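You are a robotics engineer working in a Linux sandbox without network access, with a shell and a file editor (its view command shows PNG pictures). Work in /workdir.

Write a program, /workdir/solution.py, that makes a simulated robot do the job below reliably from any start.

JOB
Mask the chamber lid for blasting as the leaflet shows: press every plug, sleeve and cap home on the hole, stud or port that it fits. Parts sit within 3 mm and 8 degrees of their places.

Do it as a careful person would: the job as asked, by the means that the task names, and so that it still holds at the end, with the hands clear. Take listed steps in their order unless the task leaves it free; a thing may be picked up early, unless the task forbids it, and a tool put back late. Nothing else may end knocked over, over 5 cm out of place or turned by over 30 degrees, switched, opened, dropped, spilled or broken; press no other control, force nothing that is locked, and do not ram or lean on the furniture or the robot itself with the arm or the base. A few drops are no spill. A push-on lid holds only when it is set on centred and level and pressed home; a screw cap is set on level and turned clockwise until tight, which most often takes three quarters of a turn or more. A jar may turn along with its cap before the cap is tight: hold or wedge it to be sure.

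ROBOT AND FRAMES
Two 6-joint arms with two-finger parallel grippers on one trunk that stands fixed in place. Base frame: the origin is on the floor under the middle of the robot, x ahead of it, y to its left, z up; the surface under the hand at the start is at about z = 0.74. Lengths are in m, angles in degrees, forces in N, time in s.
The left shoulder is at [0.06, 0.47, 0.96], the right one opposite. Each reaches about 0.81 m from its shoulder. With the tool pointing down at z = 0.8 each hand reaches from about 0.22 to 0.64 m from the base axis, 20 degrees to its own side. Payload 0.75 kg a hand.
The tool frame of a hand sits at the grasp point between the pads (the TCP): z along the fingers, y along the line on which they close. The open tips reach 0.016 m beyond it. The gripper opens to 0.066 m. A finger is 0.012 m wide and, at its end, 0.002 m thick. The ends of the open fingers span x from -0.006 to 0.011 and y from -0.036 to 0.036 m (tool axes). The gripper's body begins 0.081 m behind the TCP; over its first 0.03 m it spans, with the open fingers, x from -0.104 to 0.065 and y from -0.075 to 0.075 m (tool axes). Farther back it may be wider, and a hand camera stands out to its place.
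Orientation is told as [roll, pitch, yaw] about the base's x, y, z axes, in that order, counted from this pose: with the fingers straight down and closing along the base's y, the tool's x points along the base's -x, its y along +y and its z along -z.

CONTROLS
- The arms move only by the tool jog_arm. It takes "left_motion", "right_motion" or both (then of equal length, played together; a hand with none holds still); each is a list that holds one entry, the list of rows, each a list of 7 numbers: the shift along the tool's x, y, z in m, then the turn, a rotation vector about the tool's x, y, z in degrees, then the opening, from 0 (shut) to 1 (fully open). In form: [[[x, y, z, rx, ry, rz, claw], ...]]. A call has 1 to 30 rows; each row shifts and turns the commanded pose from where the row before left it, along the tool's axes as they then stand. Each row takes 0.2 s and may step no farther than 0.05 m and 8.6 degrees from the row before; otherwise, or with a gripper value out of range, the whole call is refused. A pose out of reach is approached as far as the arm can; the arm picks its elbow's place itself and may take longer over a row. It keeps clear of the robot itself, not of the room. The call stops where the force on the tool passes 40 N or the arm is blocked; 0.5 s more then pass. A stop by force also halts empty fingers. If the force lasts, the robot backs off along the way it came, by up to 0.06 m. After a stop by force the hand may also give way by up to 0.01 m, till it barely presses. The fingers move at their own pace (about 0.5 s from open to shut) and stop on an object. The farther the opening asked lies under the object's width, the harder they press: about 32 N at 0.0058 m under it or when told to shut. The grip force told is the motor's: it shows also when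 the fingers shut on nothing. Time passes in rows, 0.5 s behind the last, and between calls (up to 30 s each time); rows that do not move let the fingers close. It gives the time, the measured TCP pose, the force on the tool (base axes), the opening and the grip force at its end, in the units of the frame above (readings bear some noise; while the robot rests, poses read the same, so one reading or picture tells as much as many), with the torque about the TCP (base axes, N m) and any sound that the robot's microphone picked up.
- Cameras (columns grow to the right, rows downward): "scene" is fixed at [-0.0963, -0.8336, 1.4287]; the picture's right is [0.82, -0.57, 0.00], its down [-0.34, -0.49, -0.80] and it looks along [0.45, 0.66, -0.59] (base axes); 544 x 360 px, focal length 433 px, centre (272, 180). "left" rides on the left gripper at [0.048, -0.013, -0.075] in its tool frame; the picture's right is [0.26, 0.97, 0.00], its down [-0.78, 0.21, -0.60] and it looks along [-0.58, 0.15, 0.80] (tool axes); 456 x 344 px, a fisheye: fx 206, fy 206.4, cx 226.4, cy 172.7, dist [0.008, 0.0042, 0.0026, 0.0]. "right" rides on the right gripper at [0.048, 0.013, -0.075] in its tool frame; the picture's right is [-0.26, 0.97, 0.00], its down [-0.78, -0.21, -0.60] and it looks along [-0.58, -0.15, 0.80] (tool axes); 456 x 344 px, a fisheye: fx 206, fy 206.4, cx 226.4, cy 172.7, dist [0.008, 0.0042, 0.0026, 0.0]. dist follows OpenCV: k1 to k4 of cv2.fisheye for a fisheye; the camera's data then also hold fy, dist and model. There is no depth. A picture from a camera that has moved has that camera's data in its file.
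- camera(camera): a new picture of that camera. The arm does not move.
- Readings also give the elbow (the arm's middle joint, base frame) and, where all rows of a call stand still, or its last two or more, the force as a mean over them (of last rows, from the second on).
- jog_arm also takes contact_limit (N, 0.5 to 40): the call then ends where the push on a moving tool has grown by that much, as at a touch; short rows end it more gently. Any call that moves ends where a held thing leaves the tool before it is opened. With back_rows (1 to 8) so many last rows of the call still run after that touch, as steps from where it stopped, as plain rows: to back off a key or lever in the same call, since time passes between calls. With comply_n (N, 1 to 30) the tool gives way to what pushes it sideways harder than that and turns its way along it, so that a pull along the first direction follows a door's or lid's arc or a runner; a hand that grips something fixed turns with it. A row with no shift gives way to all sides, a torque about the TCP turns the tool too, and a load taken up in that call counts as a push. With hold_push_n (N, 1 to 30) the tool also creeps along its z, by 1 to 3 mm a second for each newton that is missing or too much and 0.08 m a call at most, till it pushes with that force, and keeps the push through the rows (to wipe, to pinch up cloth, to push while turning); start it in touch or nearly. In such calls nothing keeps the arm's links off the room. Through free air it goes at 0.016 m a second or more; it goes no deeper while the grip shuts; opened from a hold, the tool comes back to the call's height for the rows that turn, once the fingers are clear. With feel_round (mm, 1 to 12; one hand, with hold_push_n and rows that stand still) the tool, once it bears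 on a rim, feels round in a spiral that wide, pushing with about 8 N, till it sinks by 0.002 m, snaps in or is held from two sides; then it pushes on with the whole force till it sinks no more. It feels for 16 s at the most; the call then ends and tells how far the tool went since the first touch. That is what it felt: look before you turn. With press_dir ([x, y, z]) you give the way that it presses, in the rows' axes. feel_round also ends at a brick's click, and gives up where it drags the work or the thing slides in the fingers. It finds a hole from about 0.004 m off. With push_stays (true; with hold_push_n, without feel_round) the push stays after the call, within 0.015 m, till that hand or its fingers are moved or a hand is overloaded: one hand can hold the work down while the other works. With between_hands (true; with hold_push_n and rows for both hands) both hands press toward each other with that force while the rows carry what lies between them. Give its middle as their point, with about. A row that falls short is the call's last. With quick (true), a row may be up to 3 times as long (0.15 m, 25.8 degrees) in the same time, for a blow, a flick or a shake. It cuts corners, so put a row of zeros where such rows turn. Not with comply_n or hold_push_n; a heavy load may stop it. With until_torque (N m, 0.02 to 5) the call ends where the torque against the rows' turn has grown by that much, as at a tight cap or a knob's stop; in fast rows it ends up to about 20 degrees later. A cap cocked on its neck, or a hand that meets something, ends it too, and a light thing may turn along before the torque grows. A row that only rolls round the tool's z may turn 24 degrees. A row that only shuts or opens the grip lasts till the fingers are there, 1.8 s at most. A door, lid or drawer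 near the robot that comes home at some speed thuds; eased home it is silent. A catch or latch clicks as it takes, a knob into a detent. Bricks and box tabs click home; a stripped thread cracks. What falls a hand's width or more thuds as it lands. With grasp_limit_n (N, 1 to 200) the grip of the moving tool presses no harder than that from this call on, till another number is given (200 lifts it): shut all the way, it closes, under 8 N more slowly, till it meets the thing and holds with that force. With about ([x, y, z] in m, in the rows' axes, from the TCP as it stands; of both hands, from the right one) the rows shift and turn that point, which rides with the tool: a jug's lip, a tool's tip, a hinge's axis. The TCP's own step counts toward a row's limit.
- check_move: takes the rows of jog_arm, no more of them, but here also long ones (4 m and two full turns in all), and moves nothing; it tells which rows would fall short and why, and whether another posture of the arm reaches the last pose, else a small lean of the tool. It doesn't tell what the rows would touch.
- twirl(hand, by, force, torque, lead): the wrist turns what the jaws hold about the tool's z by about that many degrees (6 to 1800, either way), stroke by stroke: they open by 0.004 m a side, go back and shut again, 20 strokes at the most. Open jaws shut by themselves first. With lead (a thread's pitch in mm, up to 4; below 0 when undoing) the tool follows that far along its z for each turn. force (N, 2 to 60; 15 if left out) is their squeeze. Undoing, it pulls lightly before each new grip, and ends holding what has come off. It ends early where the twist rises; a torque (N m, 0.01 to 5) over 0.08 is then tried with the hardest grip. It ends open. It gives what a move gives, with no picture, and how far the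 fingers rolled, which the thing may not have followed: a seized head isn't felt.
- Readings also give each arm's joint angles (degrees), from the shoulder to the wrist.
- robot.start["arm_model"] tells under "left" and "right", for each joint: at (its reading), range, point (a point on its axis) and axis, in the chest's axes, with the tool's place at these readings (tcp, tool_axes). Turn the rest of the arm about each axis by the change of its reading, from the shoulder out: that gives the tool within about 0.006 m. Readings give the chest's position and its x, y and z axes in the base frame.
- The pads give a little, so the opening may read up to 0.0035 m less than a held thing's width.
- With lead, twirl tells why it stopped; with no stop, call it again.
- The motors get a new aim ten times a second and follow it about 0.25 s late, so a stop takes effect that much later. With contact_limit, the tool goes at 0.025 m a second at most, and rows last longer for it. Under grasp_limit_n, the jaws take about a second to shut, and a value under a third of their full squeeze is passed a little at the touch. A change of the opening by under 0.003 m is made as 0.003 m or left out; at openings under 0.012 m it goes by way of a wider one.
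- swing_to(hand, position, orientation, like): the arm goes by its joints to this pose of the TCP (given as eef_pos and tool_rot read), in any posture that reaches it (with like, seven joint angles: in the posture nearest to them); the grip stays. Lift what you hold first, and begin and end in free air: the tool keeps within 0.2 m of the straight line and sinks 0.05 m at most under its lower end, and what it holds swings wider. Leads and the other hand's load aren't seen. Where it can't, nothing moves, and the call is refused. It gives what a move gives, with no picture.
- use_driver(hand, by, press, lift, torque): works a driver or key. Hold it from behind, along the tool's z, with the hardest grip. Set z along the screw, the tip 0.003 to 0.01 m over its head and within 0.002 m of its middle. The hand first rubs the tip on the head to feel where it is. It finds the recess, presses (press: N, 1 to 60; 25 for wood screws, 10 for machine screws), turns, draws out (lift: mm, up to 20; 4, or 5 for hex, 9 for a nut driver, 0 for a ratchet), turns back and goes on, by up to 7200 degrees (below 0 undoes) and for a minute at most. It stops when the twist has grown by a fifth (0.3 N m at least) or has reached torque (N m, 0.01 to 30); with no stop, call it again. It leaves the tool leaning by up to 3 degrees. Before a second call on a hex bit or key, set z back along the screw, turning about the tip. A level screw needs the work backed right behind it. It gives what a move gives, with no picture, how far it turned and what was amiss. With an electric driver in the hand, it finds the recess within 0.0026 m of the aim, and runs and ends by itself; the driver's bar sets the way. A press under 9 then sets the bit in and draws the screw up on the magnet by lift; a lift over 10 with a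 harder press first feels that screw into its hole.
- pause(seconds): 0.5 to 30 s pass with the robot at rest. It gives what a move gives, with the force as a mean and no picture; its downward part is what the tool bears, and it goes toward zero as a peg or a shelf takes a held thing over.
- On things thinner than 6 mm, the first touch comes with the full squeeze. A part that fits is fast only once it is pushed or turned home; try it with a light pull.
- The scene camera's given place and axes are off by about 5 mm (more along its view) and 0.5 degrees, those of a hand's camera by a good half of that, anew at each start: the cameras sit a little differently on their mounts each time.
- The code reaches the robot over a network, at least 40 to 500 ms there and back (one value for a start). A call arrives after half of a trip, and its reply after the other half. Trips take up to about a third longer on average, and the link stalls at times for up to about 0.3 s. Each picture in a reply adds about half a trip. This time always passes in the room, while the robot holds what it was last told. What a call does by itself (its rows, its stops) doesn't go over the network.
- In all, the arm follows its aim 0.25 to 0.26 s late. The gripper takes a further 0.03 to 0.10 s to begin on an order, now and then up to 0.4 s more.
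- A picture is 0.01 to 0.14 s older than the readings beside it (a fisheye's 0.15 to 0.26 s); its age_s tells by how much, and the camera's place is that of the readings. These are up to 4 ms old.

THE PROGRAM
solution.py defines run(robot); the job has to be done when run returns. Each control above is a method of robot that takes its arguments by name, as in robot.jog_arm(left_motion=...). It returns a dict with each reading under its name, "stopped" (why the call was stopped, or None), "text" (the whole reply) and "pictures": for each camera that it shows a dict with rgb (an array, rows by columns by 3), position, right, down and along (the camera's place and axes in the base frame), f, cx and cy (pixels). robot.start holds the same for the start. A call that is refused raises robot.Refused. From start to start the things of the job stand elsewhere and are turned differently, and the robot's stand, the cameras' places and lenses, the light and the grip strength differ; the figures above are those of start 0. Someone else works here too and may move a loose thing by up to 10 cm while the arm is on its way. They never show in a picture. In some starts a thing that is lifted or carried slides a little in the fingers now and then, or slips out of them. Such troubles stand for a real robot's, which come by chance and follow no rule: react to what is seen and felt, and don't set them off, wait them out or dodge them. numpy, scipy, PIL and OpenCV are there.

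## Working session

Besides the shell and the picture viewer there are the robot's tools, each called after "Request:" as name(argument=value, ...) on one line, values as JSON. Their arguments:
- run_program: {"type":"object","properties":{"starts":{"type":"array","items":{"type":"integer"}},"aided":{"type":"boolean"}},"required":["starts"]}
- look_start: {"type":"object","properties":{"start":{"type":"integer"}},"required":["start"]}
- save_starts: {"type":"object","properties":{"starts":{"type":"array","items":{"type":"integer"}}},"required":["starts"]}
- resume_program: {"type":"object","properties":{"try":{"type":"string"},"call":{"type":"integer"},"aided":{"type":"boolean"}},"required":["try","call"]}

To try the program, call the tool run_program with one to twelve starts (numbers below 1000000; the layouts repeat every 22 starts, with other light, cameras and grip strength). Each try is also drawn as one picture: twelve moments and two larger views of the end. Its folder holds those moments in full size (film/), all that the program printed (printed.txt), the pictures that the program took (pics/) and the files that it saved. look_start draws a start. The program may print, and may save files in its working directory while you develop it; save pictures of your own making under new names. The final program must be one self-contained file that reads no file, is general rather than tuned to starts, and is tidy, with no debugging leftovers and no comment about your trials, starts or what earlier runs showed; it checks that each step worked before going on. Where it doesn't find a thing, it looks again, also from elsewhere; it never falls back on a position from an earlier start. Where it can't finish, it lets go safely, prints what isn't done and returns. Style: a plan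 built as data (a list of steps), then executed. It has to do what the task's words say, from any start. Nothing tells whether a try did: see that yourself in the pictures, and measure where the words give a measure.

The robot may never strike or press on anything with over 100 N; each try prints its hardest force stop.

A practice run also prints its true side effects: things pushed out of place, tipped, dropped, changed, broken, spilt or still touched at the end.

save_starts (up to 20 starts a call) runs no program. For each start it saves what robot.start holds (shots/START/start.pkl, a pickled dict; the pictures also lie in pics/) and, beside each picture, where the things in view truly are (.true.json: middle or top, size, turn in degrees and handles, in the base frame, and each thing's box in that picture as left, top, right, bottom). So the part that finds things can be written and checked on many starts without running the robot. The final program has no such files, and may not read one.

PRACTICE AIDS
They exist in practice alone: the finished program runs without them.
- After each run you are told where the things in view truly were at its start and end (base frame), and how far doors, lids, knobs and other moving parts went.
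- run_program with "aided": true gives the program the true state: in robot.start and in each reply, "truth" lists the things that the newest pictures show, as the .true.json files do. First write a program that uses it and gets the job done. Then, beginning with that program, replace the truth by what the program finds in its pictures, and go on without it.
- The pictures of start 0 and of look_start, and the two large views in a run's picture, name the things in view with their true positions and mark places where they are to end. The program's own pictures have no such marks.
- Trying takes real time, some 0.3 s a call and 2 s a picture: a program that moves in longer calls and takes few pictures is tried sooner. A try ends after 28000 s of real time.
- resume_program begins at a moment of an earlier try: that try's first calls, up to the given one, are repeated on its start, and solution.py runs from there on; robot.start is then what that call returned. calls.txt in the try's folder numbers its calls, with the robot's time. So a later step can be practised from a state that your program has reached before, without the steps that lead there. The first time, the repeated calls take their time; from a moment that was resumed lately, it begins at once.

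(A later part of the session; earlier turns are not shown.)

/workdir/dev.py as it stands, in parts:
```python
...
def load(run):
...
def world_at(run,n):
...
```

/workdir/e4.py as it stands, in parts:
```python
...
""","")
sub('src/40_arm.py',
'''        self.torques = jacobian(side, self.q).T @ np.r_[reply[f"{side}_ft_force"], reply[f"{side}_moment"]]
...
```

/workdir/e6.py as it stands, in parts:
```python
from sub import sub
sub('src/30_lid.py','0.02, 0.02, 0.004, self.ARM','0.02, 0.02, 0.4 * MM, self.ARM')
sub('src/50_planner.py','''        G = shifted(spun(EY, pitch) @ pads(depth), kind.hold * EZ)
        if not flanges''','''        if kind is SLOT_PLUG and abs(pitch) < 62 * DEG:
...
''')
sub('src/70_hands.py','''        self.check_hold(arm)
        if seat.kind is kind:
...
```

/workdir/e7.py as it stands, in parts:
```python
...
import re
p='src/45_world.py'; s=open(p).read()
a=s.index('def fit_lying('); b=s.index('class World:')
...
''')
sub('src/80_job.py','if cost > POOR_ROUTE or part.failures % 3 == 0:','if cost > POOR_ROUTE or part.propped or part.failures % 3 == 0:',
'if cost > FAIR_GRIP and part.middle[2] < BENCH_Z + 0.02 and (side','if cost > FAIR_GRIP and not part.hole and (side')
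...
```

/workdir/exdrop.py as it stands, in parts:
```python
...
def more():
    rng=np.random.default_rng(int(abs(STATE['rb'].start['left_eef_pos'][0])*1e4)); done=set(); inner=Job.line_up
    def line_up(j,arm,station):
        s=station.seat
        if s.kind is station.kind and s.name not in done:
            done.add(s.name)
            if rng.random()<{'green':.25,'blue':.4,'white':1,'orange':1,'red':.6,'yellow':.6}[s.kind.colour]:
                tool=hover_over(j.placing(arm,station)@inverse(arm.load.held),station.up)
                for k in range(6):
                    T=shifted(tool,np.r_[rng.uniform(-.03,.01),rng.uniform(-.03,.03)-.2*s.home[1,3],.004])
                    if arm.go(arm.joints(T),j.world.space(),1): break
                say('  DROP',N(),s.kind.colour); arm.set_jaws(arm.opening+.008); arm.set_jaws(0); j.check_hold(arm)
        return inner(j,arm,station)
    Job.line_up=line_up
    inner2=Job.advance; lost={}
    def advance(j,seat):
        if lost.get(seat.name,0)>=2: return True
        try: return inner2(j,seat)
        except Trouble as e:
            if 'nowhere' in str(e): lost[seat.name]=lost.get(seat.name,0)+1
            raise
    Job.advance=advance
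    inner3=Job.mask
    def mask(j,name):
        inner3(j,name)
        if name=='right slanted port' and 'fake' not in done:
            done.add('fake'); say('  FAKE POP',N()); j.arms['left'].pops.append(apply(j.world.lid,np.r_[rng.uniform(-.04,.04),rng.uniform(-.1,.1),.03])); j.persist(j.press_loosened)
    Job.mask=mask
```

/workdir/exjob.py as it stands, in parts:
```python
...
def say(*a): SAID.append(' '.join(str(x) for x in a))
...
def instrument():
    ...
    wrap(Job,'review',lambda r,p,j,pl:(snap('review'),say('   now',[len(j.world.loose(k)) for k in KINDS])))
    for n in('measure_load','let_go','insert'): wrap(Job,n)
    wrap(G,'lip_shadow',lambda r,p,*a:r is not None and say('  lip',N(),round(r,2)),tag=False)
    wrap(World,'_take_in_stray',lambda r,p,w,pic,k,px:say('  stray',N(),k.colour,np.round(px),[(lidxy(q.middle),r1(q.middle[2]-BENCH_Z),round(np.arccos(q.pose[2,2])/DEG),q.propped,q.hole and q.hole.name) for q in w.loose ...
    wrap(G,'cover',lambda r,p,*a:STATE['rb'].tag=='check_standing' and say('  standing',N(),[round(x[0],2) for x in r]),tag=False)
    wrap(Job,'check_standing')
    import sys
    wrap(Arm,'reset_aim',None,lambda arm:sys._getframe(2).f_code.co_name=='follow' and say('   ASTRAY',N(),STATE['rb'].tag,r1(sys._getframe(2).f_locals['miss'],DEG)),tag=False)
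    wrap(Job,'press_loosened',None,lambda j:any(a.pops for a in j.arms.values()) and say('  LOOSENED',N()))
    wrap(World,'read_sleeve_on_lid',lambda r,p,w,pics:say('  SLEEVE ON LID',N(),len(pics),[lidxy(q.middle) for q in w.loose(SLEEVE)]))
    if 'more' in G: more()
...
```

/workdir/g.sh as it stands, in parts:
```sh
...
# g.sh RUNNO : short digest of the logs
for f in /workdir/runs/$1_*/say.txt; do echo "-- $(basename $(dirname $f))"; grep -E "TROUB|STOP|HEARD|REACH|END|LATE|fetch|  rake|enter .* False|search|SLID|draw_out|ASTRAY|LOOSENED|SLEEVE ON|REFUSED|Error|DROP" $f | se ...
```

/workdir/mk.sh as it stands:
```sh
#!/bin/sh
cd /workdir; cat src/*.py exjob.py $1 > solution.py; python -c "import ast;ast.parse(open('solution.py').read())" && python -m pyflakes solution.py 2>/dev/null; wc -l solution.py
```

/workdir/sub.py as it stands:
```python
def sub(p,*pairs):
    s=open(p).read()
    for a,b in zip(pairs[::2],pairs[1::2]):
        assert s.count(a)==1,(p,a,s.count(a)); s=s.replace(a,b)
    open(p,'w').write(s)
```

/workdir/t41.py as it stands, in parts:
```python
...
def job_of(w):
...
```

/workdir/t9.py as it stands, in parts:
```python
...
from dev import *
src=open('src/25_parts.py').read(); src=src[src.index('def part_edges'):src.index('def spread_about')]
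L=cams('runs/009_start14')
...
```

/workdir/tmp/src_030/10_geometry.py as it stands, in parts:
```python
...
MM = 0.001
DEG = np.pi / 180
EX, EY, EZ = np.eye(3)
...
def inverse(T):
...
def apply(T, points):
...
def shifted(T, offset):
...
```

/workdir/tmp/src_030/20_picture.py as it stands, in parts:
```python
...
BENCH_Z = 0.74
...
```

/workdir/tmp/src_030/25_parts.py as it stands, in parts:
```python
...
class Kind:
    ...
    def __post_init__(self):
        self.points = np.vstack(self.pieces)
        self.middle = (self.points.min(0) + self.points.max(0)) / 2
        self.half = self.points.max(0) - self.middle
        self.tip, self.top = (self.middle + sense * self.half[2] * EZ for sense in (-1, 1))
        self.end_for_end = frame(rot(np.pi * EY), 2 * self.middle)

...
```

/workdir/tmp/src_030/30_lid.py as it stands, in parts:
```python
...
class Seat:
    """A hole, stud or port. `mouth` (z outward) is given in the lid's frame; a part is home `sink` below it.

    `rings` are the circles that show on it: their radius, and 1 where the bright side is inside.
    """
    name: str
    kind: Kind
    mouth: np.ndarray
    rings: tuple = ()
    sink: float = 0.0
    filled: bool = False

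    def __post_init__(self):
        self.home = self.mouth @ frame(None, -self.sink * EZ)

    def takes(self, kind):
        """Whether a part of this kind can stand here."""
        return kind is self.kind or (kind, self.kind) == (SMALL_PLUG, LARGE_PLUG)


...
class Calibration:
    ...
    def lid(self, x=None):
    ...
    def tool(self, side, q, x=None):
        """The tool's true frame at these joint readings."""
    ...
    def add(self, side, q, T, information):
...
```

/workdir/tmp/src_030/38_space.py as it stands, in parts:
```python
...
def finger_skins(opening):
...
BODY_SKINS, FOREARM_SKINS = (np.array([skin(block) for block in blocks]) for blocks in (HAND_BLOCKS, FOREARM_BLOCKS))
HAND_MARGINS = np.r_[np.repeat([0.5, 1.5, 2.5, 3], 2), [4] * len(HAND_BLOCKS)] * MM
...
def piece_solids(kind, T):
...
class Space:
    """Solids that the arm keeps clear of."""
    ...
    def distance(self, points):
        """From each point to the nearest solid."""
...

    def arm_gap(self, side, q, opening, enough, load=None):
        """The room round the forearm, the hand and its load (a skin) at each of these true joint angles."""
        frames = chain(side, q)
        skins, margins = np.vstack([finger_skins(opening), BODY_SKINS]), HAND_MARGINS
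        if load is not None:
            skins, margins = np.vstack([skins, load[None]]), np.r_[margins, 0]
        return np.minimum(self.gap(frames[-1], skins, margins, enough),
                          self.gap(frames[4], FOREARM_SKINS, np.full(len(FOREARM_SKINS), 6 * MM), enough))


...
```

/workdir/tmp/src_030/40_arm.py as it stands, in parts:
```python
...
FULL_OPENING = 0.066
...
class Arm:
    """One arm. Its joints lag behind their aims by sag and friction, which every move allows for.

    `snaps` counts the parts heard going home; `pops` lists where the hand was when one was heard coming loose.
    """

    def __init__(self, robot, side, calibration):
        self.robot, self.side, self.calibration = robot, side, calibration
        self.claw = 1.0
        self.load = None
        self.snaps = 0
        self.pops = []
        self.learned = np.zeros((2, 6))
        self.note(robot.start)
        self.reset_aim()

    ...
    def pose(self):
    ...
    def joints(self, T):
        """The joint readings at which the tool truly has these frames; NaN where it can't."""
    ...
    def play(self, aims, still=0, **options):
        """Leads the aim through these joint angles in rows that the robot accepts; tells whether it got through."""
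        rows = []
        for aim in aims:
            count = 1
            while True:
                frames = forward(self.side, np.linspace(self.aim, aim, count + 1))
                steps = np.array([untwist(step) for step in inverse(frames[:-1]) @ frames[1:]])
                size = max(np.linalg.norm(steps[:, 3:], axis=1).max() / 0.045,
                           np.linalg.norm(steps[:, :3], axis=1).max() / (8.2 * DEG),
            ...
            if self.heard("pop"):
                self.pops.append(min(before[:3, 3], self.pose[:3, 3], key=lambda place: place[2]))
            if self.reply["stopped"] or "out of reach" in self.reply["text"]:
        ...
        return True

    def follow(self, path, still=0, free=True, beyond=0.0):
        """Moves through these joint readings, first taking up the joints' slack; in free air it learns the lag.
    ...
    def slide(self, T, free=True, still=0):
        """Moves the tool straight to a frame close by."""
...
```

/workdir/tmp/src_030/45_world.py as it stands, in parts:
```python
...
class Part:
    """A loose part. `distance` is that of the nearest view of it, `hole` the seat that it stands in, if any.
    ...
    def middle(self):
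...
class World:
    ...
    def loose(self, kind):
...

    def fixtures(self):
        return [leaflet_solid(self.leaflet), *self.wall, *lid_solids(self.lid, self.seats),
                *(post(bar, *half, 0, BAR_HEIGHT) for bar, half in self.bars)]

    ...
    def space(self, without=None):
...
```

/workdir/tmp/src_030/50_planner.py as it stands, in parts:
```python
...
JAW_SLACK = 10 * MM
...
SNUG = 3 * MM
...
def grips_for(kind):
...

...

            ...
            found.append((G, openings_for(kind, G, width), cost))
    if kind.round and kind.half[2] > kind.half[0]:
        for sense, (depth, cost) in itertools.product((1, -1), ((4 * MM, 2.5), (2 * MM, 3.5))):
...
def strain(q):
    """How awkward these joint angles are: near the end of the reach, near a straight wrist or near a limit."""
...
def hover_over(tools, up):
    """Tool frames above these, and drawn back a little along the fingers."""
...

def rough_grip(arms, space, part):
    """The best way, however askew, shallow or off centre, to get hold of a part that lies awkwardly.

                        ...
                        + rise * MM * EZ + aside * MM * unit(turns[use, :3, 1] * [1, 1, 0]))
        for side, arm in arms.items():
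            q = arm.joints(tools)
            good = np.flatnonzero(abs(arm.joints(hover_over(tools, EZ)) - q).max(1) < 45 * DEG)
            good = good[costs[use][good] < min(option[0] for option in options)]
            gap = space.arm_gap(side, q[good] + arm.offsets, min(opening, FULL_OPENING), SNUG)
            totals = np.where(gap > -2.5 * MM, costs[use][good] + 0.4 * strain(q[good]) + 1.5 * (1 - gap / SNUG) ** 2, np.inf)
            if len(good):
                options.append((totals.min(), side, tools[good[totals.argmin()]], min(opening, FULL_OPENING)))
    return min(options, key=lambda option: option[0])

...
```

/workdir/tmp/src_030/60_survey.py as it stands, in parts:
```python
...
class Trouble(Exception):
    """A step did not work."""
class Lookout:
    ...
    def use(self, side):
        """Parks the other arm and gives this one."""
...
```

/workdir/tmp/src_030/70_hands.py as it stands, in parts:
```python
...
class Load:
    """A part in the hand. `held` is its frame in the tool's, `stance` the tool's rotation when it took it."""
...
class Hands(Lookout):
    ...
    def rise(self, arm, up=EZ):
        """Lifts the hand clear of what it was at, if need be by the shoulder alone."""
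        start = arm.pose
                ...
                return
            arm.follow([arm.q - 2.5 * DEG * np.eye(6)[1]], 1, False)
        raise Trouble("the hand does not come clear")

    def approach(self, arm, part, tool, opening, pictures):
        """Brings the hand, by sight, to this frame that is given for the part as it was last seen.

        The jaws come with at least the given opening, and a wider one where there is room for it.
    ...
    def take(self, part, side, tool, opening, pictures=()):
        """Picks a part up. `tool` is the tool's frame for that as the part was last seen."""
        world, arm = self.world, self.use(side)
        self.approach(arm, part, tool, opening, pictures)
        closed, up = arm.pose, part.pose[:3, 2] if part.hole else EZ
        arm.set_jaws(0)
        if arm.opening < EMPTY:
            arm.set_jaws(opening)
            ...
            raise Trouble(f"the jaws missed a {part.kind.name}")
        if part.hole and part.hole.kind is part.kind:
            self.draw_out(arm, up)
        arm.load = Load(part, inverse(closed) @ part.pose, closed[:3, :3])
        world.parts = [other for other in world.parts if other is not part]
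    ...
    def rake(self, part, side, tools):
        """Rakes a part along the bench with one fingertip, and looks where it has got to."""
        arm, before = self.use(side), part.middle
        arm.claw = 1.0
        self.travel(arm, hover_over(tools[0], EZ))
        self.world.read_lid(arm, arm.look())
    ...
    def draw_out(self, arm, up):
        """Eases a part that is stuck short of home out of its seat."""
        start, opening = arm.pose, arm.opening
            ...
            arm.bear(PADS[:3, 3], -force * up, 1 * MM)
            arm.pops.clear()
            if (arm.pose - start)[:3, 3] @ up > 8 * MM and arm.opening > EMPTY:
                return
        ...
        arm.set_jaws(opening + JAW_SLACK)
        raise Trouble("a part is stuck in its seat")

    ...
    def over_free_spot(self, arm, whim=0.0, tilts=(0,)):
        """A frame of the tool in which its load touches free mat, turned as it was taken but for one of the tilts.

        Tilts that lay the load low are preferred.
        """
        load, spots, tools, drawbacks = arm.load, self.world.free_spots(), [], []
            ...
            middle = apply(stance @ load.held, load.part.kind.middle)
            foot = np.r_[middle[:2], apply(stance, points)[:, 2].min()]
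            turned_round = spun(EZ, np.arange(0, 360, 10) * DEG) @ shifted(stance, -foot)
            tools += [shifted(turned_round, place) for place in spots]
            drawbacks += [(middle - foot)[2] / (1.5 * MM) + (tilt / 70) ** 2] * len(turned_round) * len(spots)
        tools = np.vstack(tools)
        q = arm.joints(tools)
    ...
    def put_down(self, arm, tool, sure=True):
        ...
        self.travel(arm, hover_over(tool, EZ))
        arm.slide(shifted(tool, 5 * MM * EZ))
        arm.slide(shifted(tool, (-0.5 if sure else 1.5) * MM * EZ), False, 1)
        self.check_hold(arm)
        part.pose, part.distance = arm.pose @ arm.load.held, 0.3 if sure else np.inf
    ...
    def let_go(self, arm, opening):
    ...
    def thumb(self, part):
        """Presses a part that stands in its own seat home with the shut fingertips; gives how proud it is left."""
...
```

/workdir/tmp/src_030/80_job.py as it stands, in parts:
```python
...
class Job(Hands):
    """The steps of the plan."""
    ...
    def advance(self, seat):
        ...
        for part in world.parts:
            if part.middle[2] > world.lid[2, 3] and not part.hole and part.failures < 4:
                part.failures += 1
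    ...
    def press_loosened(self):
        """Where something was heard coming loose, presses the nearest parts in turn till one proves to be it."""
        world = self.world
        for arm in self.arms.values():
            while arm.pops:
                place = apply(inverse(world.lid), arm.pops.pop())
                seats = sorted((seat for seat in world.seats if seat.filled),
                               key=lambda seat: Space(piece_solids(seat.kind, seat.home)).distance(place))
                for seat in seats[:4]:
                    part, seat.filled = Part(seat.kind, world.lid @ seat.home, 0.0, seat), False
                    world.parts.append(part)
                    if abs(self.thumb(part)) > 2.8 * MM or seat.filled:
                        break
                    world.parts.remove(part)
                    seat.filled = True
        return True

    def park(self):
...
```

```bash
cd /workdir && python - <<'E'
from sub import sub
sub('src/50_planner.py',
"""        for side, arm in arms.items():
            q = arm.joints(tools)
            good = np.flatnonzero(abs(arm.joints(hover_over(tools, EZ)) - q).max(1) < 45 * DEG)
            good = good[costs[use][good] < min(option[0] for option in options)]
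            gap = space.arm_gap(side, q[good] + arm.offsets, min(opening, FULL_OPENING), SNUG)
            totals = np.where(gap > -2.5 * MM, costs[use][good] + 0.4 * strain(q[good]) + 1.5 * (1 - gap / SNUG) ** 2, np.inf)
            if len(good):
                options.append((totals.min(), side, tools[good[totals.argmin()]], min(opening, FULL_OPENING)))
""",
"""        opening = min(opening, FULL_OPENING)
        for side, arm in arms.items():
            q = arm.joints(tools)
            good = np.flatnonzero(abs(arm.joints(hover_over(tools, EZ)) - q).max(1) < 45 * DEG)
            good = good[costs[use][good] < min(option[0] for option in options)]
            gap = np.minimum(space.arm_gap(side, q[good] + arm.offsets, opening, SNUG),
                             space.closing_gap(tools[good], opening, 0 if aside else 2 * half, SNUG))
            totals = costs[use][good] + 0.4 * strain(q[good]) + 1.5 * (1 - gap / SNUG) ** 2
            totals[gap < -2.5 * MM] = np.inf
            if len(good):
                options.append((totals.min(), side, tools[good[totals.argmin()]], opening))
""")
sub('src/38_space.py',
"""    def arm_gap(self, side, q, opening, enough, load=None):
""",
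"""    def closing_gap(self, tools, opening, width, enough):
        \"\"\"For each frame of the tool, the room round the fingertips as they close from an opening to a width.\"\"\"
        skins = np.vstack([finger_skins(now)[:2] for now in np.arange(width, opening, 6 * MM)])
        return self.gap(tools, skins, np.full(len(skins), HAND_MARGINS[0]), enough)

    def arm_gap(self, side, q, opening, enough, load=None):
""")
sub('src/70_hands.py',
"""            arm.follow([arm.q - 2.5 * DEG * np.eye(6)[1]], 1, False)
        raise Trouble("the hand does not come clear")
""",
"""            arm.follow([arm.q - 2.5 * DEG * np.eye(6)[1]], 1, False)
        if arm.load:
            arm.load.part.pose, arm.load.part.distance = arm.pose @ arm.load.held, np.inf
            self.let_go(arm, arm.opening + JAW_SLACK)
        raise Trouble("the hand does not come clear")
""",
'''        """Lifts the hand clear of what it was at, if need be by the shoulder alone."""''',
'''        """Lifts the hand clear of what it was at, if need be by the shoulder alone; lets go of what holds it back."""''',
"""        world, arm = self.world, self.use(side)
        self.approach(arm, part, tool, opening, pictures)
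""",
"""        world, arm = self.world, self.use(side)
        fallen = world.has_fallen_on_lid(part)
        arm.upsets += [part.middle] * fallen
        self.approach(arm, part, tool, opening, pictures)
""",
"""        if part.hole and part.hole.kind is part.kind:
            self.draw_out(arm, up)
""",
"""        if fallen or (part.hole and part.hole.kind is part.kind):
            self.draw_out(arm, up)
""",
"""        arm, before = self.use(side), part.middle
""",
"""        arm, before = self.use(side), part.middle
        arm.upsets += [before] * self.world.has_fallen_on_lid(part)
""",
'''        """Eases a part that is stuck short of home out of its seat."""''',
'''        """Eases a part that may be stuck or caught off the lid."""''',
"""            arm.pops.clear()
""","",
'raise Trouble("a part is stuck in its seat")','raise Trouble("a part is stuck on the lid")',
"""        Tilts that lay the load low are preferred.
""","""        Tilts that lay the load low, and don't leave a tall one standing, are preferred.
""",
"""            foot = np.r_[middle[:2], apply(stance, points)[:, 2].min()]
""",
"""            foot = np.r_[middle[:2], min(apply(stance, points)[:, 2].min(), apply(stance, BODY_SKINS)[..., 2].min() - 6 * MM)]
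            standing = load.part.kind.tall and abs((stance @ load.held)[2, 2]) > 0.75
""",
"""            drawbacks += [(middle - foot)[2] / (1.5 * MM) + (tilt / 70) ** 2] * len(turned_round) * len(spots)
""",
"""            drawbacks += [(middle - foot)[2] / (1.5 * MM) + (tilt / 70) ** 2 + 9 * standing] * len(turned_round) * len(spots)
""",
"""        arm.slide(shifted(tool, 5 * MM * EZ))
        arm.slide(shifted(tool, (-0.5 if sure else 1.5) * MM * EZ), False, 1)
""",
"""        if arm.slide(shifted(tool, 5 * MM * EZ)):
            arm.slide(shifted(tool, (-0.5 if sure else 1.5) * MM * EZ), False, 1)
""")
sub('src/25_parts.py',
"""        self.end_for_end = frame""","""        self.tall = self.round and self.half[2] > self.half[0]
        self.end_for_end = frame""")
sub('src/50_planner.py',"    if kind.round and kind.half[2] > kind.half[0]:","    if kind.tall:")
sub('src/45_world.py',
"""    def fixtures(self):
""","""    def has_fallen_on_lid(self, part):
        return bool(part.middle[2] > self.lid[2, 3]) and not part.hole

    def fixtures(self):
""")
sub('src/40_arm.py',
"`snaps` counts the parts heard going home; `pops` lists where the hand was when one was heard coming loose.",
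"`snaps` counts the parts heard going home; `upsets` lists the places where the hand may have loosened one.",
"        self.pops = []","        self.upsets = []",
"self.pops.append(","self.upsets.append(")
sub('src/30_lid.py',"    filled: bool = False\n","    filled: bool = False\n    upset: bool = False\n")
sub('src/80_job.py',
"            if part.middle[2] > world.lid[2, 3] and not part.hole and part.failures < 4:",
"            if world.has_fallen_on_lid(part) and part.failures < 4:",
'''        """Where something was heard coming loose, presses the nearest parts in turn till one proves to be it."""
        world = self.world
        for arm in self.arms.values():
            while arm.pops:
                place = apply(inverse(world.lid), arm.pops.pop())
                seats = sorted((seat for seat in world.seats if seat.filled),
                               key=lambda seat: Space(piece_solids(seat.kind, seat.home)).distance(place))
                for seat in seats[:4]:
                    part, seat.filled = Part(seat.kind, world.lid @ seat.home, 0.0, seat), False
                    world.parts.append(part)
                    if abs(self.thumb(part)) > 2.8 * MM or seat.filled:
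                        break
                    world.parts.remove(part)
                    seat.filled = True
        return True
''',
'''        """Presses the parts once more round each place where a hand may have loosened one."""
        world = self.world
        filled = [seat for seat in world.seats if seat.filled]
        for arm in self.arms.values():
            while arm.upsets:
                place = apply(inverse(world.lid), arm.upsets.pop())
                for seat in sorted(filled, key=lambda seat: Space(piece_solids(seat.kind, seat.home)).distance(place))[:4]:
                    seat.upset = True
        for seat in filled:
            if seat.upset:
                part, seat.filled, seat.upset = Part(seat.kind, world.lid @ seat.home, 0.0, seat), False, False
                world.parts.append(part)
                if abs(self.thumb(part)) < 2.8 * MM and not seat.filled:
                    world.parts.remove(part)
                    seat.filled = True
        return True
''')
sub('exjob.py',"a.pops for","a.upsets for")
s=open('exdrop.py').read(); s=s[:s.index("    inner3=Job.mask")]; open('exdrop.py','w').write(s)
E
grep -n "pops" src/*.py; cat dev.py; ./mk.sh exdrop.py
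```

```text
import glob,pickle,sys,json,time
for _f in sorted(glob.glob('/workdir/src/*.py')): exec(compile(open(_f).read(),_f,'exec'))
from tools import *
np.set_printoptions(linewidth=200,suppress=True)
def load(run):
    L=pickle.load(open(run+'/log.pkl','rb'))
    for l in L:
        if 'pic' in l and l['pic']['rgb'].ndim<3: l['pic']['rgb']=cv2.imdecode(l['pic']['rgb'],1)
    return L
def cams(run): return [l for l in load(run) if l['kind']=='cam']
def tread(h,r): return frame(Rotation.from_euler('xyz',r[h+'_tool_rot'],degrees=True).as_matrix(),r[h+"_eef_pos"])@TOOL_DOWN
def dots(p,uv,s=2,im=None,col=(0,0,255),r=1):
    if im is None: im=cv2.resize(p.rgb[...,::-1],None,fx=s,fy=s,interpolation=cv2.INTER_CUBIC)
    for u in uv:
        if abs(u).max()<2000: cv2.circle(im,(int((u[0]*s+(s-1)/2)*16),int((u[1]*s+(s-1)/2)*16)),int(16*r),col,-1,cv2.LINE_AA,4)
    return im
def pic_of(l,x=None):
    p=Picture(l['pic']); cal=Calibration(np.eye(4)); cal.x=l['x'] if x is None else x
    if l['h']!='scene': p.tool=cal.tool(l['h'],l['q'][l['h']]); p.pose=p.tool@cal.mount(l["h"]); p.hide(apply(p.tool,finger_skins(l["r"][l["h"]+"_opening"])))
    return p
def crop(p,P,half=45,s=4,uv=None):
    u=p.project(np.array(P)[None])[0]; M=np.array([[s,0,s*(half-u[0])],[0,s,s*(half-u[1])]],float)
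    im=cv2.warpAffine(p.rgb[...,::-1],M,(2*half*s,2*half*s),flags=cv2.INTER_CUBIC)
    for k,W in enumerate(uv or []):
        for w in W: cv2.circle(im,tuple(int(v*16) for v in M@[w[0],w[1],1]),16,[(0,0,255),(0,255,255),(255,0,255)][k],-1,cv2.LINE_AA,4)
    return im
def rect(p,T,xs,ys,s=10,grid=5):
    """picture resampled on plane z=0 of T; xs, ys ranges in mm; columns=x, rows=y"""
    X,Y=np.meshgrid(np.arange(xs[0],xs[1],1/s),np.arange(ys[0],ys[1],1/s)); P=apply(T,np.stack([X,Y,0*X],-1)*MM)
    uv=p.project(P).astype(np.float32); im=cv2.remap(p.rgb[...,::-1],uv[...,0],uv[...,1],cv2.INTER_CUBIC); return im
def ruled(im,xs,ys,s=10,grid=5):
    im=im.copy(); o=im.copy()
    for v in range(-300,300,grid):
        if xs[0]<=v<xs[1]: u=int((v-xs[0])*s); cv2.line(o,(u,0),(u,9999),(0,200,0) if v else (0,0,255)); cv2.putText(im,str(v),(u+1,10),0,.35,(0,0,255));cv2.putText(o,str(v),(u+1,10),0,.35,(0,0,255))
        if ys[0]<=v<ys[1]: u=int((v-ys[0])*s); cv2.line(o,(0,u),(9999,u),(0,200,0) if v else (0,0,255)); cv2.putText(im,str(v),(0,u-1),0,.35,(0,0,255));cv2.putText(o,str(v),(0,u-1),0,.35,(0,0,255))
    return cv2.addWeighted(im,.55,o,.45,0)
NAME={'small masking plug':SMALL_PLUG,'large masking plug':LARGE_PLUG,'stud sleeve':SLEEVE,'slot plug':SLOT_PLUG,'wide port cap':WIDE_CAP,'narrow port cap':NARROW_CAP}
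def truth_of(s):
    out=[]
    for f in glob.glob(f'/workdir/shots/*/pics/000_*.true.json'):
        if int(f.split('/')[3])%22==s%22:
            for t in json.load(open(f))['things']:
                if t['name'] in NAME and not any(o['name']==t['name'] and np.linalg.norm(np.subtract(o['centre'],t['centre']))<.008 for o in out): out.append(t)
    return out
def world_of(run):
    d=pickle.load(open(run+'/world.pkl','rb')); w=World(np.eye(4),d['leaflet']); w.calibration.x=d['x']; w.wall,w.bars=d['wall'],d['bars']
    w.parts=[Part(next(k for k in KINDS if k.name==n),P,ds) for n,P,ds in d['parts']]; return w
def topview(w,pics,s=1000):
    X,Y=np.meshgrid(np.arange(.82,.18,-1/s),w.lid[1,3]+np.arange(.58,-.58,-1/s),indexing='ij'); G=np.stack([X,Y,0*X+.748],-1); tot=0; ws=1e-9; F=Space(w.fixtures())
    for p in pics:
        uv=p.project(G); wt=p.shows(uv)/p.range_to(G)**8*(1-.999*cv2.resize(F.blocks(p.pose[:3,3],G[::4,::4]).astype(np.float32),G.shape[1::-1])); tot=tot+wt[...,None]*p.sample(p.sharp,uv); ws=ws+wt
    im=np.ascontiguousarray((tot/ws[...,None]).astype(np.uint8)[...,::-1]); px=lambda P:np.c_[(Y[0,0]-P[:,1])*s,(X[0,0]-P[:,0])*s].astype(np.int32)
    for T,h,c in w.fixtures():
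        B=apply(T,np.array(list(itertools.product((1,-1),repeat=3)))*h); cv2.polylines(im,[cv2.convexHull(px(B))],True,(255,0,255),1)
    for p in w.parts:
        for pc in p.kind.pieces: cv2.polylines(im,[cv2.convexHull(px(apply(p.pose,pc)))],True,(0,0,0) if p.kind.colour in('white','yellow') else (255,255,255),1)
    return im
def world_at(run,n):
    d=[w for w in pickle.load(open(run+'/worlds.pkl','rb')) if w['n']<=n][-1]; w=World(np.eye(4),d['leaflet']); w.calibration.x=d['x']; w.wall,w.bars,w.mat=d['wall'],d['bars'],d['mat']
    for s,f in zip(w.seats,d['filled']): s.filled=f
    w.parts=[Part(next(k for k in KINDS if k.name==n),P,ds) for n,P,ds in d['parts']]; return w
def outl(p,k,pose,sp=1.5):
    T=inverse(p.pose)@pose; return p.pixel(apply(T,outline(k.pieces,T,sp*MM)[0]))
def grid_of(ims,n,f='tmp/a.png'):
    ims=list(ims)
    while len(ims)%n: ims.append(0*ims[0])
    cv2.imwrite(f,np.vstack([np.hstack(ims[i:i+n]) for i in range(0,len(ims),n)]))
2563 solution.py
```

```bash
cd /workdir && cat > t60.py <<'E'
from t41 import *
for run in sorted(glob.glob('runs/031_*')):
    W=pickle.load(open(run+'/worlds.pkl','rb')); says=open(run+'/say.txt').read().split('\n'); seen=set()
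    for d in W:
        if d['tag']!='fetch': continue
        line=[i for i,l in enumerate(says) if l.startswith(' fetch %d '%d['n'])][0]
        col=says[line].split()[2]; xy=np.array(eval(says[line][says[line].index('['):]))
        key=(col,*np.round(xy/15))
        if key in seen: continue
        seen.add(key)
        w=world_at(run,d['n']); j=job_of(w)
        for p,e in zip(w.parts,d['extra']): p.hole=None if e[1] is None else w.seats[e[1]]
        p=min((p for p in w.parts if p.kind.colour==col),key=lambda p:np.linalg.norm(apply(inverse(w.lid),p.middle)[:2]/MM-xy))
        t=time.time(); c,side,tool,op=rough_grip(j.arms,w.space(p),p); t=time.time()-t
        out='%s %d %s %s z%d tilt %d | was %s | now %.1f %s'%(run[-3:],d['n'],col,np.round(xy),(p.middle[2]-BENCH_Z)/MM,np.arccos(p.pose[2,2])/DEG,[l.strip() for l in says[line:line+4] if 'rough' in l][:1],c,side)
        if side:
            out+=' lean %d open %d %.1fs'%(np.arccos(-tool[2,2])/DEG,op/MM,t)
            a=j.arms[side]; a.q=a.joints(tool); a.opening=2*p.kind.half[0]-MM; a.load=Load(p,inverse(tool)@p.pose,tool[:3,:3]); w.parts.remove(p)
            T=j.over_free_spot(a,tilts=(0,-55,55,-75,75)); P=T@a.load.held
            out+=' > lean %d tilt %d drop %.0f'%(np.arccos(-T[2,2])/DEG,np.arccos(P[2,2])/DEG,(apply(P,p.kind.points)[:,2].min()-BENCH_Z)/MM)
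        print(out,flush=True)
E
python t60.py
```

```text
< truncated: earlier output is in /tmp/bash_jobs.1000/009a875f8887/stdout >
'] | now 0.8 left lean 18 open 53 7.9s > lean 18 tilt 179 drop 0
257 1238 orange [ 40. 374.] z9 tilt 59 | was ['rough 0.0 left lean 0 slope 0 open 53'] | now 0.0 left lean 0 open 53 1.3s > lean 0 tilt 59 drop 0
257 1312 red [15.  6.] z75 tilt 91 | was ['rough 0.8 left lean 16 slope 6 open 57'] | now 0.2 left lean 18 open 57 2.5s > lean 37 tilt 146 drop 0
257 1502 yellow [223. 186.] z4 tilt 0 | was ['rough 1.2 left lean 26 slope 0 open 47'] | now 1.3 left lean 24 open 47 2.8s > lean 24 tilt 0 drop 0
258 247 green [-202.  140.] z6 tilt 95 | was ['rough 0.2 right lean 0 slope 0 open 25'] | now 0.0 right lean 0 open 25 2.8s > lean 0 tilt 95 drop 0
258 448 blue [-58.  51.] z46 tilt 94 | was ['rough 0.0 right lean 0 slope 0 open 28'] | now 0.0 right lean 0 open 28 2.5s > lean 0 tilt 94 drop 0
258 532 blue [ -24. -101.] z45 tilt 95 | was ['rough 1.1 right lean 3 slope 0 open 39'] | now 1.1 right lean 3 open 39 4.4s > lean 3 tilt 95 drop 0
258 689 white [-30.  74.] z48 tilt 0 | was ['rough 0.0 right lean 0 slope 0 open 24'] | now 0.0 right lean 0 open 24 6.0s > lean 54 tilt 54 drop 0
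258 711 white [-161.  110.] z12 tilt 1 | was ['rough 0.0 right lean 0 slope 0 open 24'] | now 0.0 right lean 0 open 24 4.4s > lean 54 tilt 56 drop 0
258 966 white [-157.  108.] z12 tilt 3 | was ['rough 0.0 right lean 0 slope 0 open 24'] | now 0.0 right lean 0 open 24 4.3s > lean 54 tilt 58 drop 0
258 1258 orange [-30.   0.] z50 tilt 36 | was ['rough 0.0 right lean 0 slope 0 open 53'] | now 0.0 right lean 0 open 53 14.5s > lean 54 tilt 91 drop 0
258 1335 red [54.  8.] z57 tilt 133 | was ['rough 0.0 right lean 3 slope 0 open 57'] | now 0.1 right lean 3 open 57 10.0s > lean 3 tilt 133 drop 0
258 1391 red [   5. -284.] z4 tilt 179 | was [] | now 0.4 right lean 0 open 57 2.4s > lean 0 tilt 179 drop 0
258 1428 red [30. -6.] z59 tilt 62 | was ['rough 1.3 right lean 8 slope -6 open 57'] | now 1.5 right lean 13 open 57 11.3s > lean 43 tilt 9 drop 0
258 1490 yellow [-28. 101.] z54 tilt 89 | was ['rough 0.6 right lean 6 slope 0 open 66'] | now 0.7 right lean 3 open 47 2.6s > lean 57 tilt 35 drop -0
258 1558 yellow [   6. -222.] z5 tilt 1 | was ['rough 0.2 right lean 0 slope 0 open 47'] | now 0.0 right lean 0 open 47 4.0s > lean 0 tilt 1 drop 0
258 1759 white [-149.   97.] z12 tilt 2 | was ['rough 0.0 right lean 0 slope 0 open 24'] | now 0.0 right lean 0 open 24 4.4s > lean 54 tilt 57 drop 0
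259 76 green [ 32. 113.] z44 tilt 94 | was ['rough 0.8 left lean 18 slope 6 open 47'] | now 2.5 left lean 42 open 39 12.1s > lean 42 tilt 94 drop 0
259 1648 green [31. 87.] z43 tilt 95 | was ['rough 0.9 left lean 11 slope 0 open 47'] | now 3.8 left lean 18 open 25 37.2s > lean 18 tilt 95 drop 0
259 2026 green [ 34. 100.] z43 tilt 95 | was ['rough 1.1 left lean 11 slope 0 open 47'] | now 2.5 left lean 20 open 25 22.1s > lean 20 tilt 95 drop 0
259 2530 white [-20. -39.] z48 tilt 0 | was ['rough -0.0 right lean 0 slope 0 open 24'] | now -0.0 right lean 0 open 24 5.0s > lean 54 tilt 54 drop 0
259 2549 white [-149.  -49.] z13 tilt 1 | was ['rough 0.0 right lean 0 slope 0 open 24'] | now 0.0 right lean 0 open 24 4.2s > lean 54 tilt 53 drop 0
263 253 green [-52. -84.] z44 tilt 94 | was [] | now 0.0 right lean 0 open 25 3.7s > lean 0 tilt 94 drop 0
263 257 green [-48. -78.] z51 tilt 179 | was ['rough 0.0 right lean 0 slope 0 open 25'] | now 0.0 right lean 0 open 25 7.2s > lean 54 tilt 124 drop -0
263 280 green [-171.   90.] z14 tilt 179 | was ['rough 0.0 right lean 0 slope 0 open 25'] | now 0.0 right lean 0 open 25 4.4s > lean 54 tilt 125 drop 0
263 315 green [-169.  114.] z15 tilt 178 | was ['rough 0.0 right lean 0 slope 0 open 25'] | now 0.0 right lean 0 open 25 4.7s > lean 54 tilt 126 drop 0
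263 334 green [-169.  112.] z15 tilt 179 | was ['rough 0.0 right lean 0 slope 0 open 25'] | now 0.0 right lean 0 open 25 4.2s > lean 54 tilt 125 drop 0
263 469 blue [-62.  17.] z51 tilt 0 | was ['rough 0.0 right lean 0 slope 0 open 28'] | now 0.0 right lean 0 open 28 2.6s > lean 54 tilt 54 drop 0
Still running in the background as job /tmp/bash_jobs.1000/009a875f8887 (pid 3820).
```

```bash
cd /workdir && kill -- -$(cat /tmp/bash_jobs.1000/009a875f8887/pid); head -24 /tmp/bash_jobs.1000/009a875f8887/stdout | cut -c1-170; python - <<'E'
from sub import sub
sub('src/50_planner.py',
"""            gap = np.minimum(space.arm_gap(side, q[good] + arm.offsets, opening, SNUG),
                             space.closing_gap(tools[good], opening, 0 if aside else 2 * half, SNUG))
            totals = costs[use][good] + 0.4 * strain(q[good]) + 1.5 * (1 - gap / SNUG) ** 2
            totals[gap < -2.5 * MM] = np.inf
            if len(good):
                options.append((totals.min(), side, tools[good[totals.argmin()]], opening))
""",
"""            gap = space.arm_gap(side, q[good] + arm.offsets, opening, SNUG)
            totals = costs[use][good] + 0.4 * strain(q[good])
            best = np.argsort(totals + tightness(gap))[:400]
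            gap = np.minimum(gap[best], space.closing_gap(tools[good[best]], opening, 0 if aside else 2 * half, SNUG))
            totals = totals[best] + tightness(gap)
            if len(best):
                options.append((totals.min(), side, tools[good[best[totals.argmin()]]], opening))
""",
"""def rough_grip(arms, space, part):
""",
"""def tightness(gap):
    return np.where(gap > -2.5 * MM, 1.5 * (1 - gap / SNUG) ** 2, np.inf)


def rough_grip(arms, space, part):
""")
E
./mk.sh exdrop.py; sed -i "s#runs/031_\*#runs/031_*259#" t60.py; timeout 300 python t60.py; grep -h "^END" runs/03[01]_*/say.txt | cut -c1-100
```

```text
254 323 blue [-67. -52.] z48 tilt 149 | was ['rough 0.3 right lean 6 slope -6 open 28'] | now 0.0 right lean 0 open 28 4.1s > lean 0 tilt 149 drop 0
254 454 white [-33.  39.] z42 tilt 90 | was ['rough 0.5 right lean 3 slope 0 open 46'] | now 1.3 right lean 11 open 24 7.9s > lean 11 tilt 90 drop 0
254 521 white [-32.  29.] z42 tilt 90 | was ['rough 1.3 right lean 26 slope 0 open 36'] | now 1.3 right lean 26 open 36 6.9s > lean 26 tilt 90 drop 0
254 694 white [  2. -66.] z42 tilt 90 | was ['rough 1.1 right lean 6 slope -6 open 46'] | now 2.1 right lean 13 open 46 18.5s > lean 13 tilt 90 drop 0
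254 1317 yellow [ 54. 145.] z13 tilt 144 | was ['rough 1.6 left lean 16 slope -6 open 47'] | now 2.8 left lean 37 open 47 8.2s > lean 22 tilt 161 drop 0
254 1345 yellow [-169.  119.] z7 tilt 179 | was ['rough 0.0 right lean 0 slope 0 open 47'] | now 0.0 right lean 0 open 47 2.7s > lean 0 tilt 179 drop 0
254 1539 white [  1. -72.] z42 tilt 90 | was ['rough 1.3 right lean 0 slope 0 open 46'] | now 2.5 right lean 14 open 46 25.0s > lean 14 tilt 90 drop 0
254 1627 orange [-33. -37.] z45 tilt 104 | was ['rough 2.9 right lean 11 slope -12 open 57'] | now 7.0 right lean 14 open 53 26.2s > lean 14 tilt 104 drop 0
254 1657 orange [-22. -28.] z50 tilt 179 | was ['rough 1.2 right lean 6 slope -6 open 29'] | now 1.2 right lean 6 open 29 2.6s > lean 6 tilt 179 drop -0
254 1886 red [84.  7.] z23 tilt 51 | was ['rough 0.5 right lean 6 slope 0 open 57'] | now 0.5 right lean 3 open 57 23.5s > lean 51 tilt 5 drop -0
254 1915 red [-166.  116.] z7 tilt 179 | was ['rough 0.0 right lean 0 slope 0 open 57'] | now 0.0 right lean 0 open 57 1.3s > lean 0 tilt 179 drop 0
254 1964 red [36. -2.] z60 tilt 90 | was ['rough 0.1 right lean 11 slope 0 open 57'] | now 0.2 right lean 8 open 57 5.4s > lean 45 tilt 145 drop 0
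255 221 green [ -54. -104.] z42 tilt 0 | was ['rough 0.0 right lean 0 slope 0 open 25'] | now 0.0 right lean 0 open 25 4.9s > lean 54 tilt 54 drop -0
255 368 blue [-49.  25.] z51 tilt 0 | was ['rough 0.0 left lean 0 slope 0 open 28'] | now 0.0 left lean 0 open 28 4.1s > lean 54 tilt 55 drop 0
255 567 white [-47.  71.] z43 tilt 90 | was ['rough 0.5 left lean 0 slope 0 open 46'] | now 1.0 left lean 0 open 36 6.5s > lean 0 tilt 90 drop 0
255 728 white [-56. -25.] z43 tilt 90 | was ['rough 0.0 left lean 3 slope 0 open 24'] | now 0.0 left lean 3 open 24 24.3s > lean 3 tilt 90 drop 0
255 793 white [-45.  49.] z43 tilt 90 | was ['rough 0.0 left lean 0 slope 0 open 24'] | now 0.0 left lean 0 open 24 3.6s > lean 0 tilt 90 drop 0
255 860 white [-58.  44.] z43 tilt 90 | was ['rough 0.0 left lean 0 slope 0 open 24'] | now 0.0 left lean 0 open 24 3.7s > lean 0 tilt 90 drop 0
255 997 white [ 33. 103.] z43 tilt 90 | was ['rough 1.0 left lean 0 slope 0 open 36'] | now 1.0 left lean 0 open 36 6.2s > lean 0 tilt 90 drop 0
255 1123 white [58. 81.] z43 tilt 90 | was ['rough 0.0 left lean 0 slope 0 open 24'] | now 0.0 left lean 0 open 24 12.1s > lean 0 tilt 90 drop 0
255 1256 orange [-29.  17.] z52 tilt 113 | was ['rough 1.8 left lean 8 slope -6 open 53'] | now 1.5 left lean 6 open 53 1.9s > lean 6 tilt 113 drop 0
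255 1369 red [26. -2.] z61 tilt 60 | was ['rough 3.2 left lean 13 slope 12 open 57'] | now 3.1 left lean 18 open 57 9.9s > lean 18 tilt 60 drop 0
255 1394 red [-135.   -9.] z6 tilt 179 | was ['rough 0.0 left lean 0 slope 0 open 57'] | now 0.0 left lean 0 open 57 1.6s > lean 0 tilt 179 drop 0
255 1480 yellow [ 44. 106.] z54 tilt 71 | was ['rough 1.8 left lean 42 slope 0 open 66'] | now 0.0 left lean 0 open 47 5.0s > lean 0 tilt 71 drop 0
2568 solution.py
259 76 green [ 32. 113.] z44 tilt 94 | was ['rough 0.8 left lean 18 slope 6 open 47'] | now 2.5 left lean 42 open 39 7.5s > lean 42 tilt 94 drop 0
259 1648 green [31. 87.] z43 tilt 95 | was ['rough 0.9 left lean 11 slope 0 open 47'] | now 3.8 left lean 18 open 25 16.7s > lean 18 tilt 95 drop 0
259 2026 green [ 34. 100.] z43 tilt 95 | was ['rough 1.1 left lean 11 slope 0 open 47'] | now 2.5 left lean 20 open 25 10.7s > lean 20 tilt 95 drop 0
259 2530 white [-20. -39.] z48 tilt 0 | was ['rough -0.0 right lean 0 slope 0 open 24'] | now -0.0 right lean 0 open 24 4.3s > lean 54 tilt 54 drop 0
259 2549 white [-149.  -49.] z13 tilt 1 | was ['rough 0.0 right lean 0 slope 0 open 24'] | now 0.0 right lean 0 open 24 3.9s > lean 54 tilt 53 drop 0
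END 659 t 1391.3 cpu 69 MB 347 unfilled []
END 703 t 1487.0 cpu 88 MB 414 unfilled []
END 764 t 1578.8 cpu 116 MB 571 unfilled []
END 697 t 1399.6 cpu 73 MB 457 unfilled []
END 729 t 1561.2 cpu 80 MB 530 unfilled []
END 684 t 1371.9 cpu 81 MB 556 unfilled []
END 640 t 1293.3 cpu 93 MB 341 unfilled []
END 765 t 1782.8 cpu 91 MB 458 unfilled []
END 2048 t 4355.3 cpu 265 MB 768 unfilled []
END 2301 t 4998.7 cpu 439 MB 1123 unfilled []
END 2211 t 4883.4 cpu 528 MB 751 unfilled ['left stud', 'right stud']
END 2267 t 4984.8 cpu 505 MB 932 unfilled ['left stud', 'right stud']
END 2691 t 5201.7 cpu 148 MB 454 unfilled ['rear left corner hole', 'rear right corner hole', 'right
END 1704 t 3682.6 cpu 339 MB 738 unfilled ['front left corner hole', 'right front hole']
```

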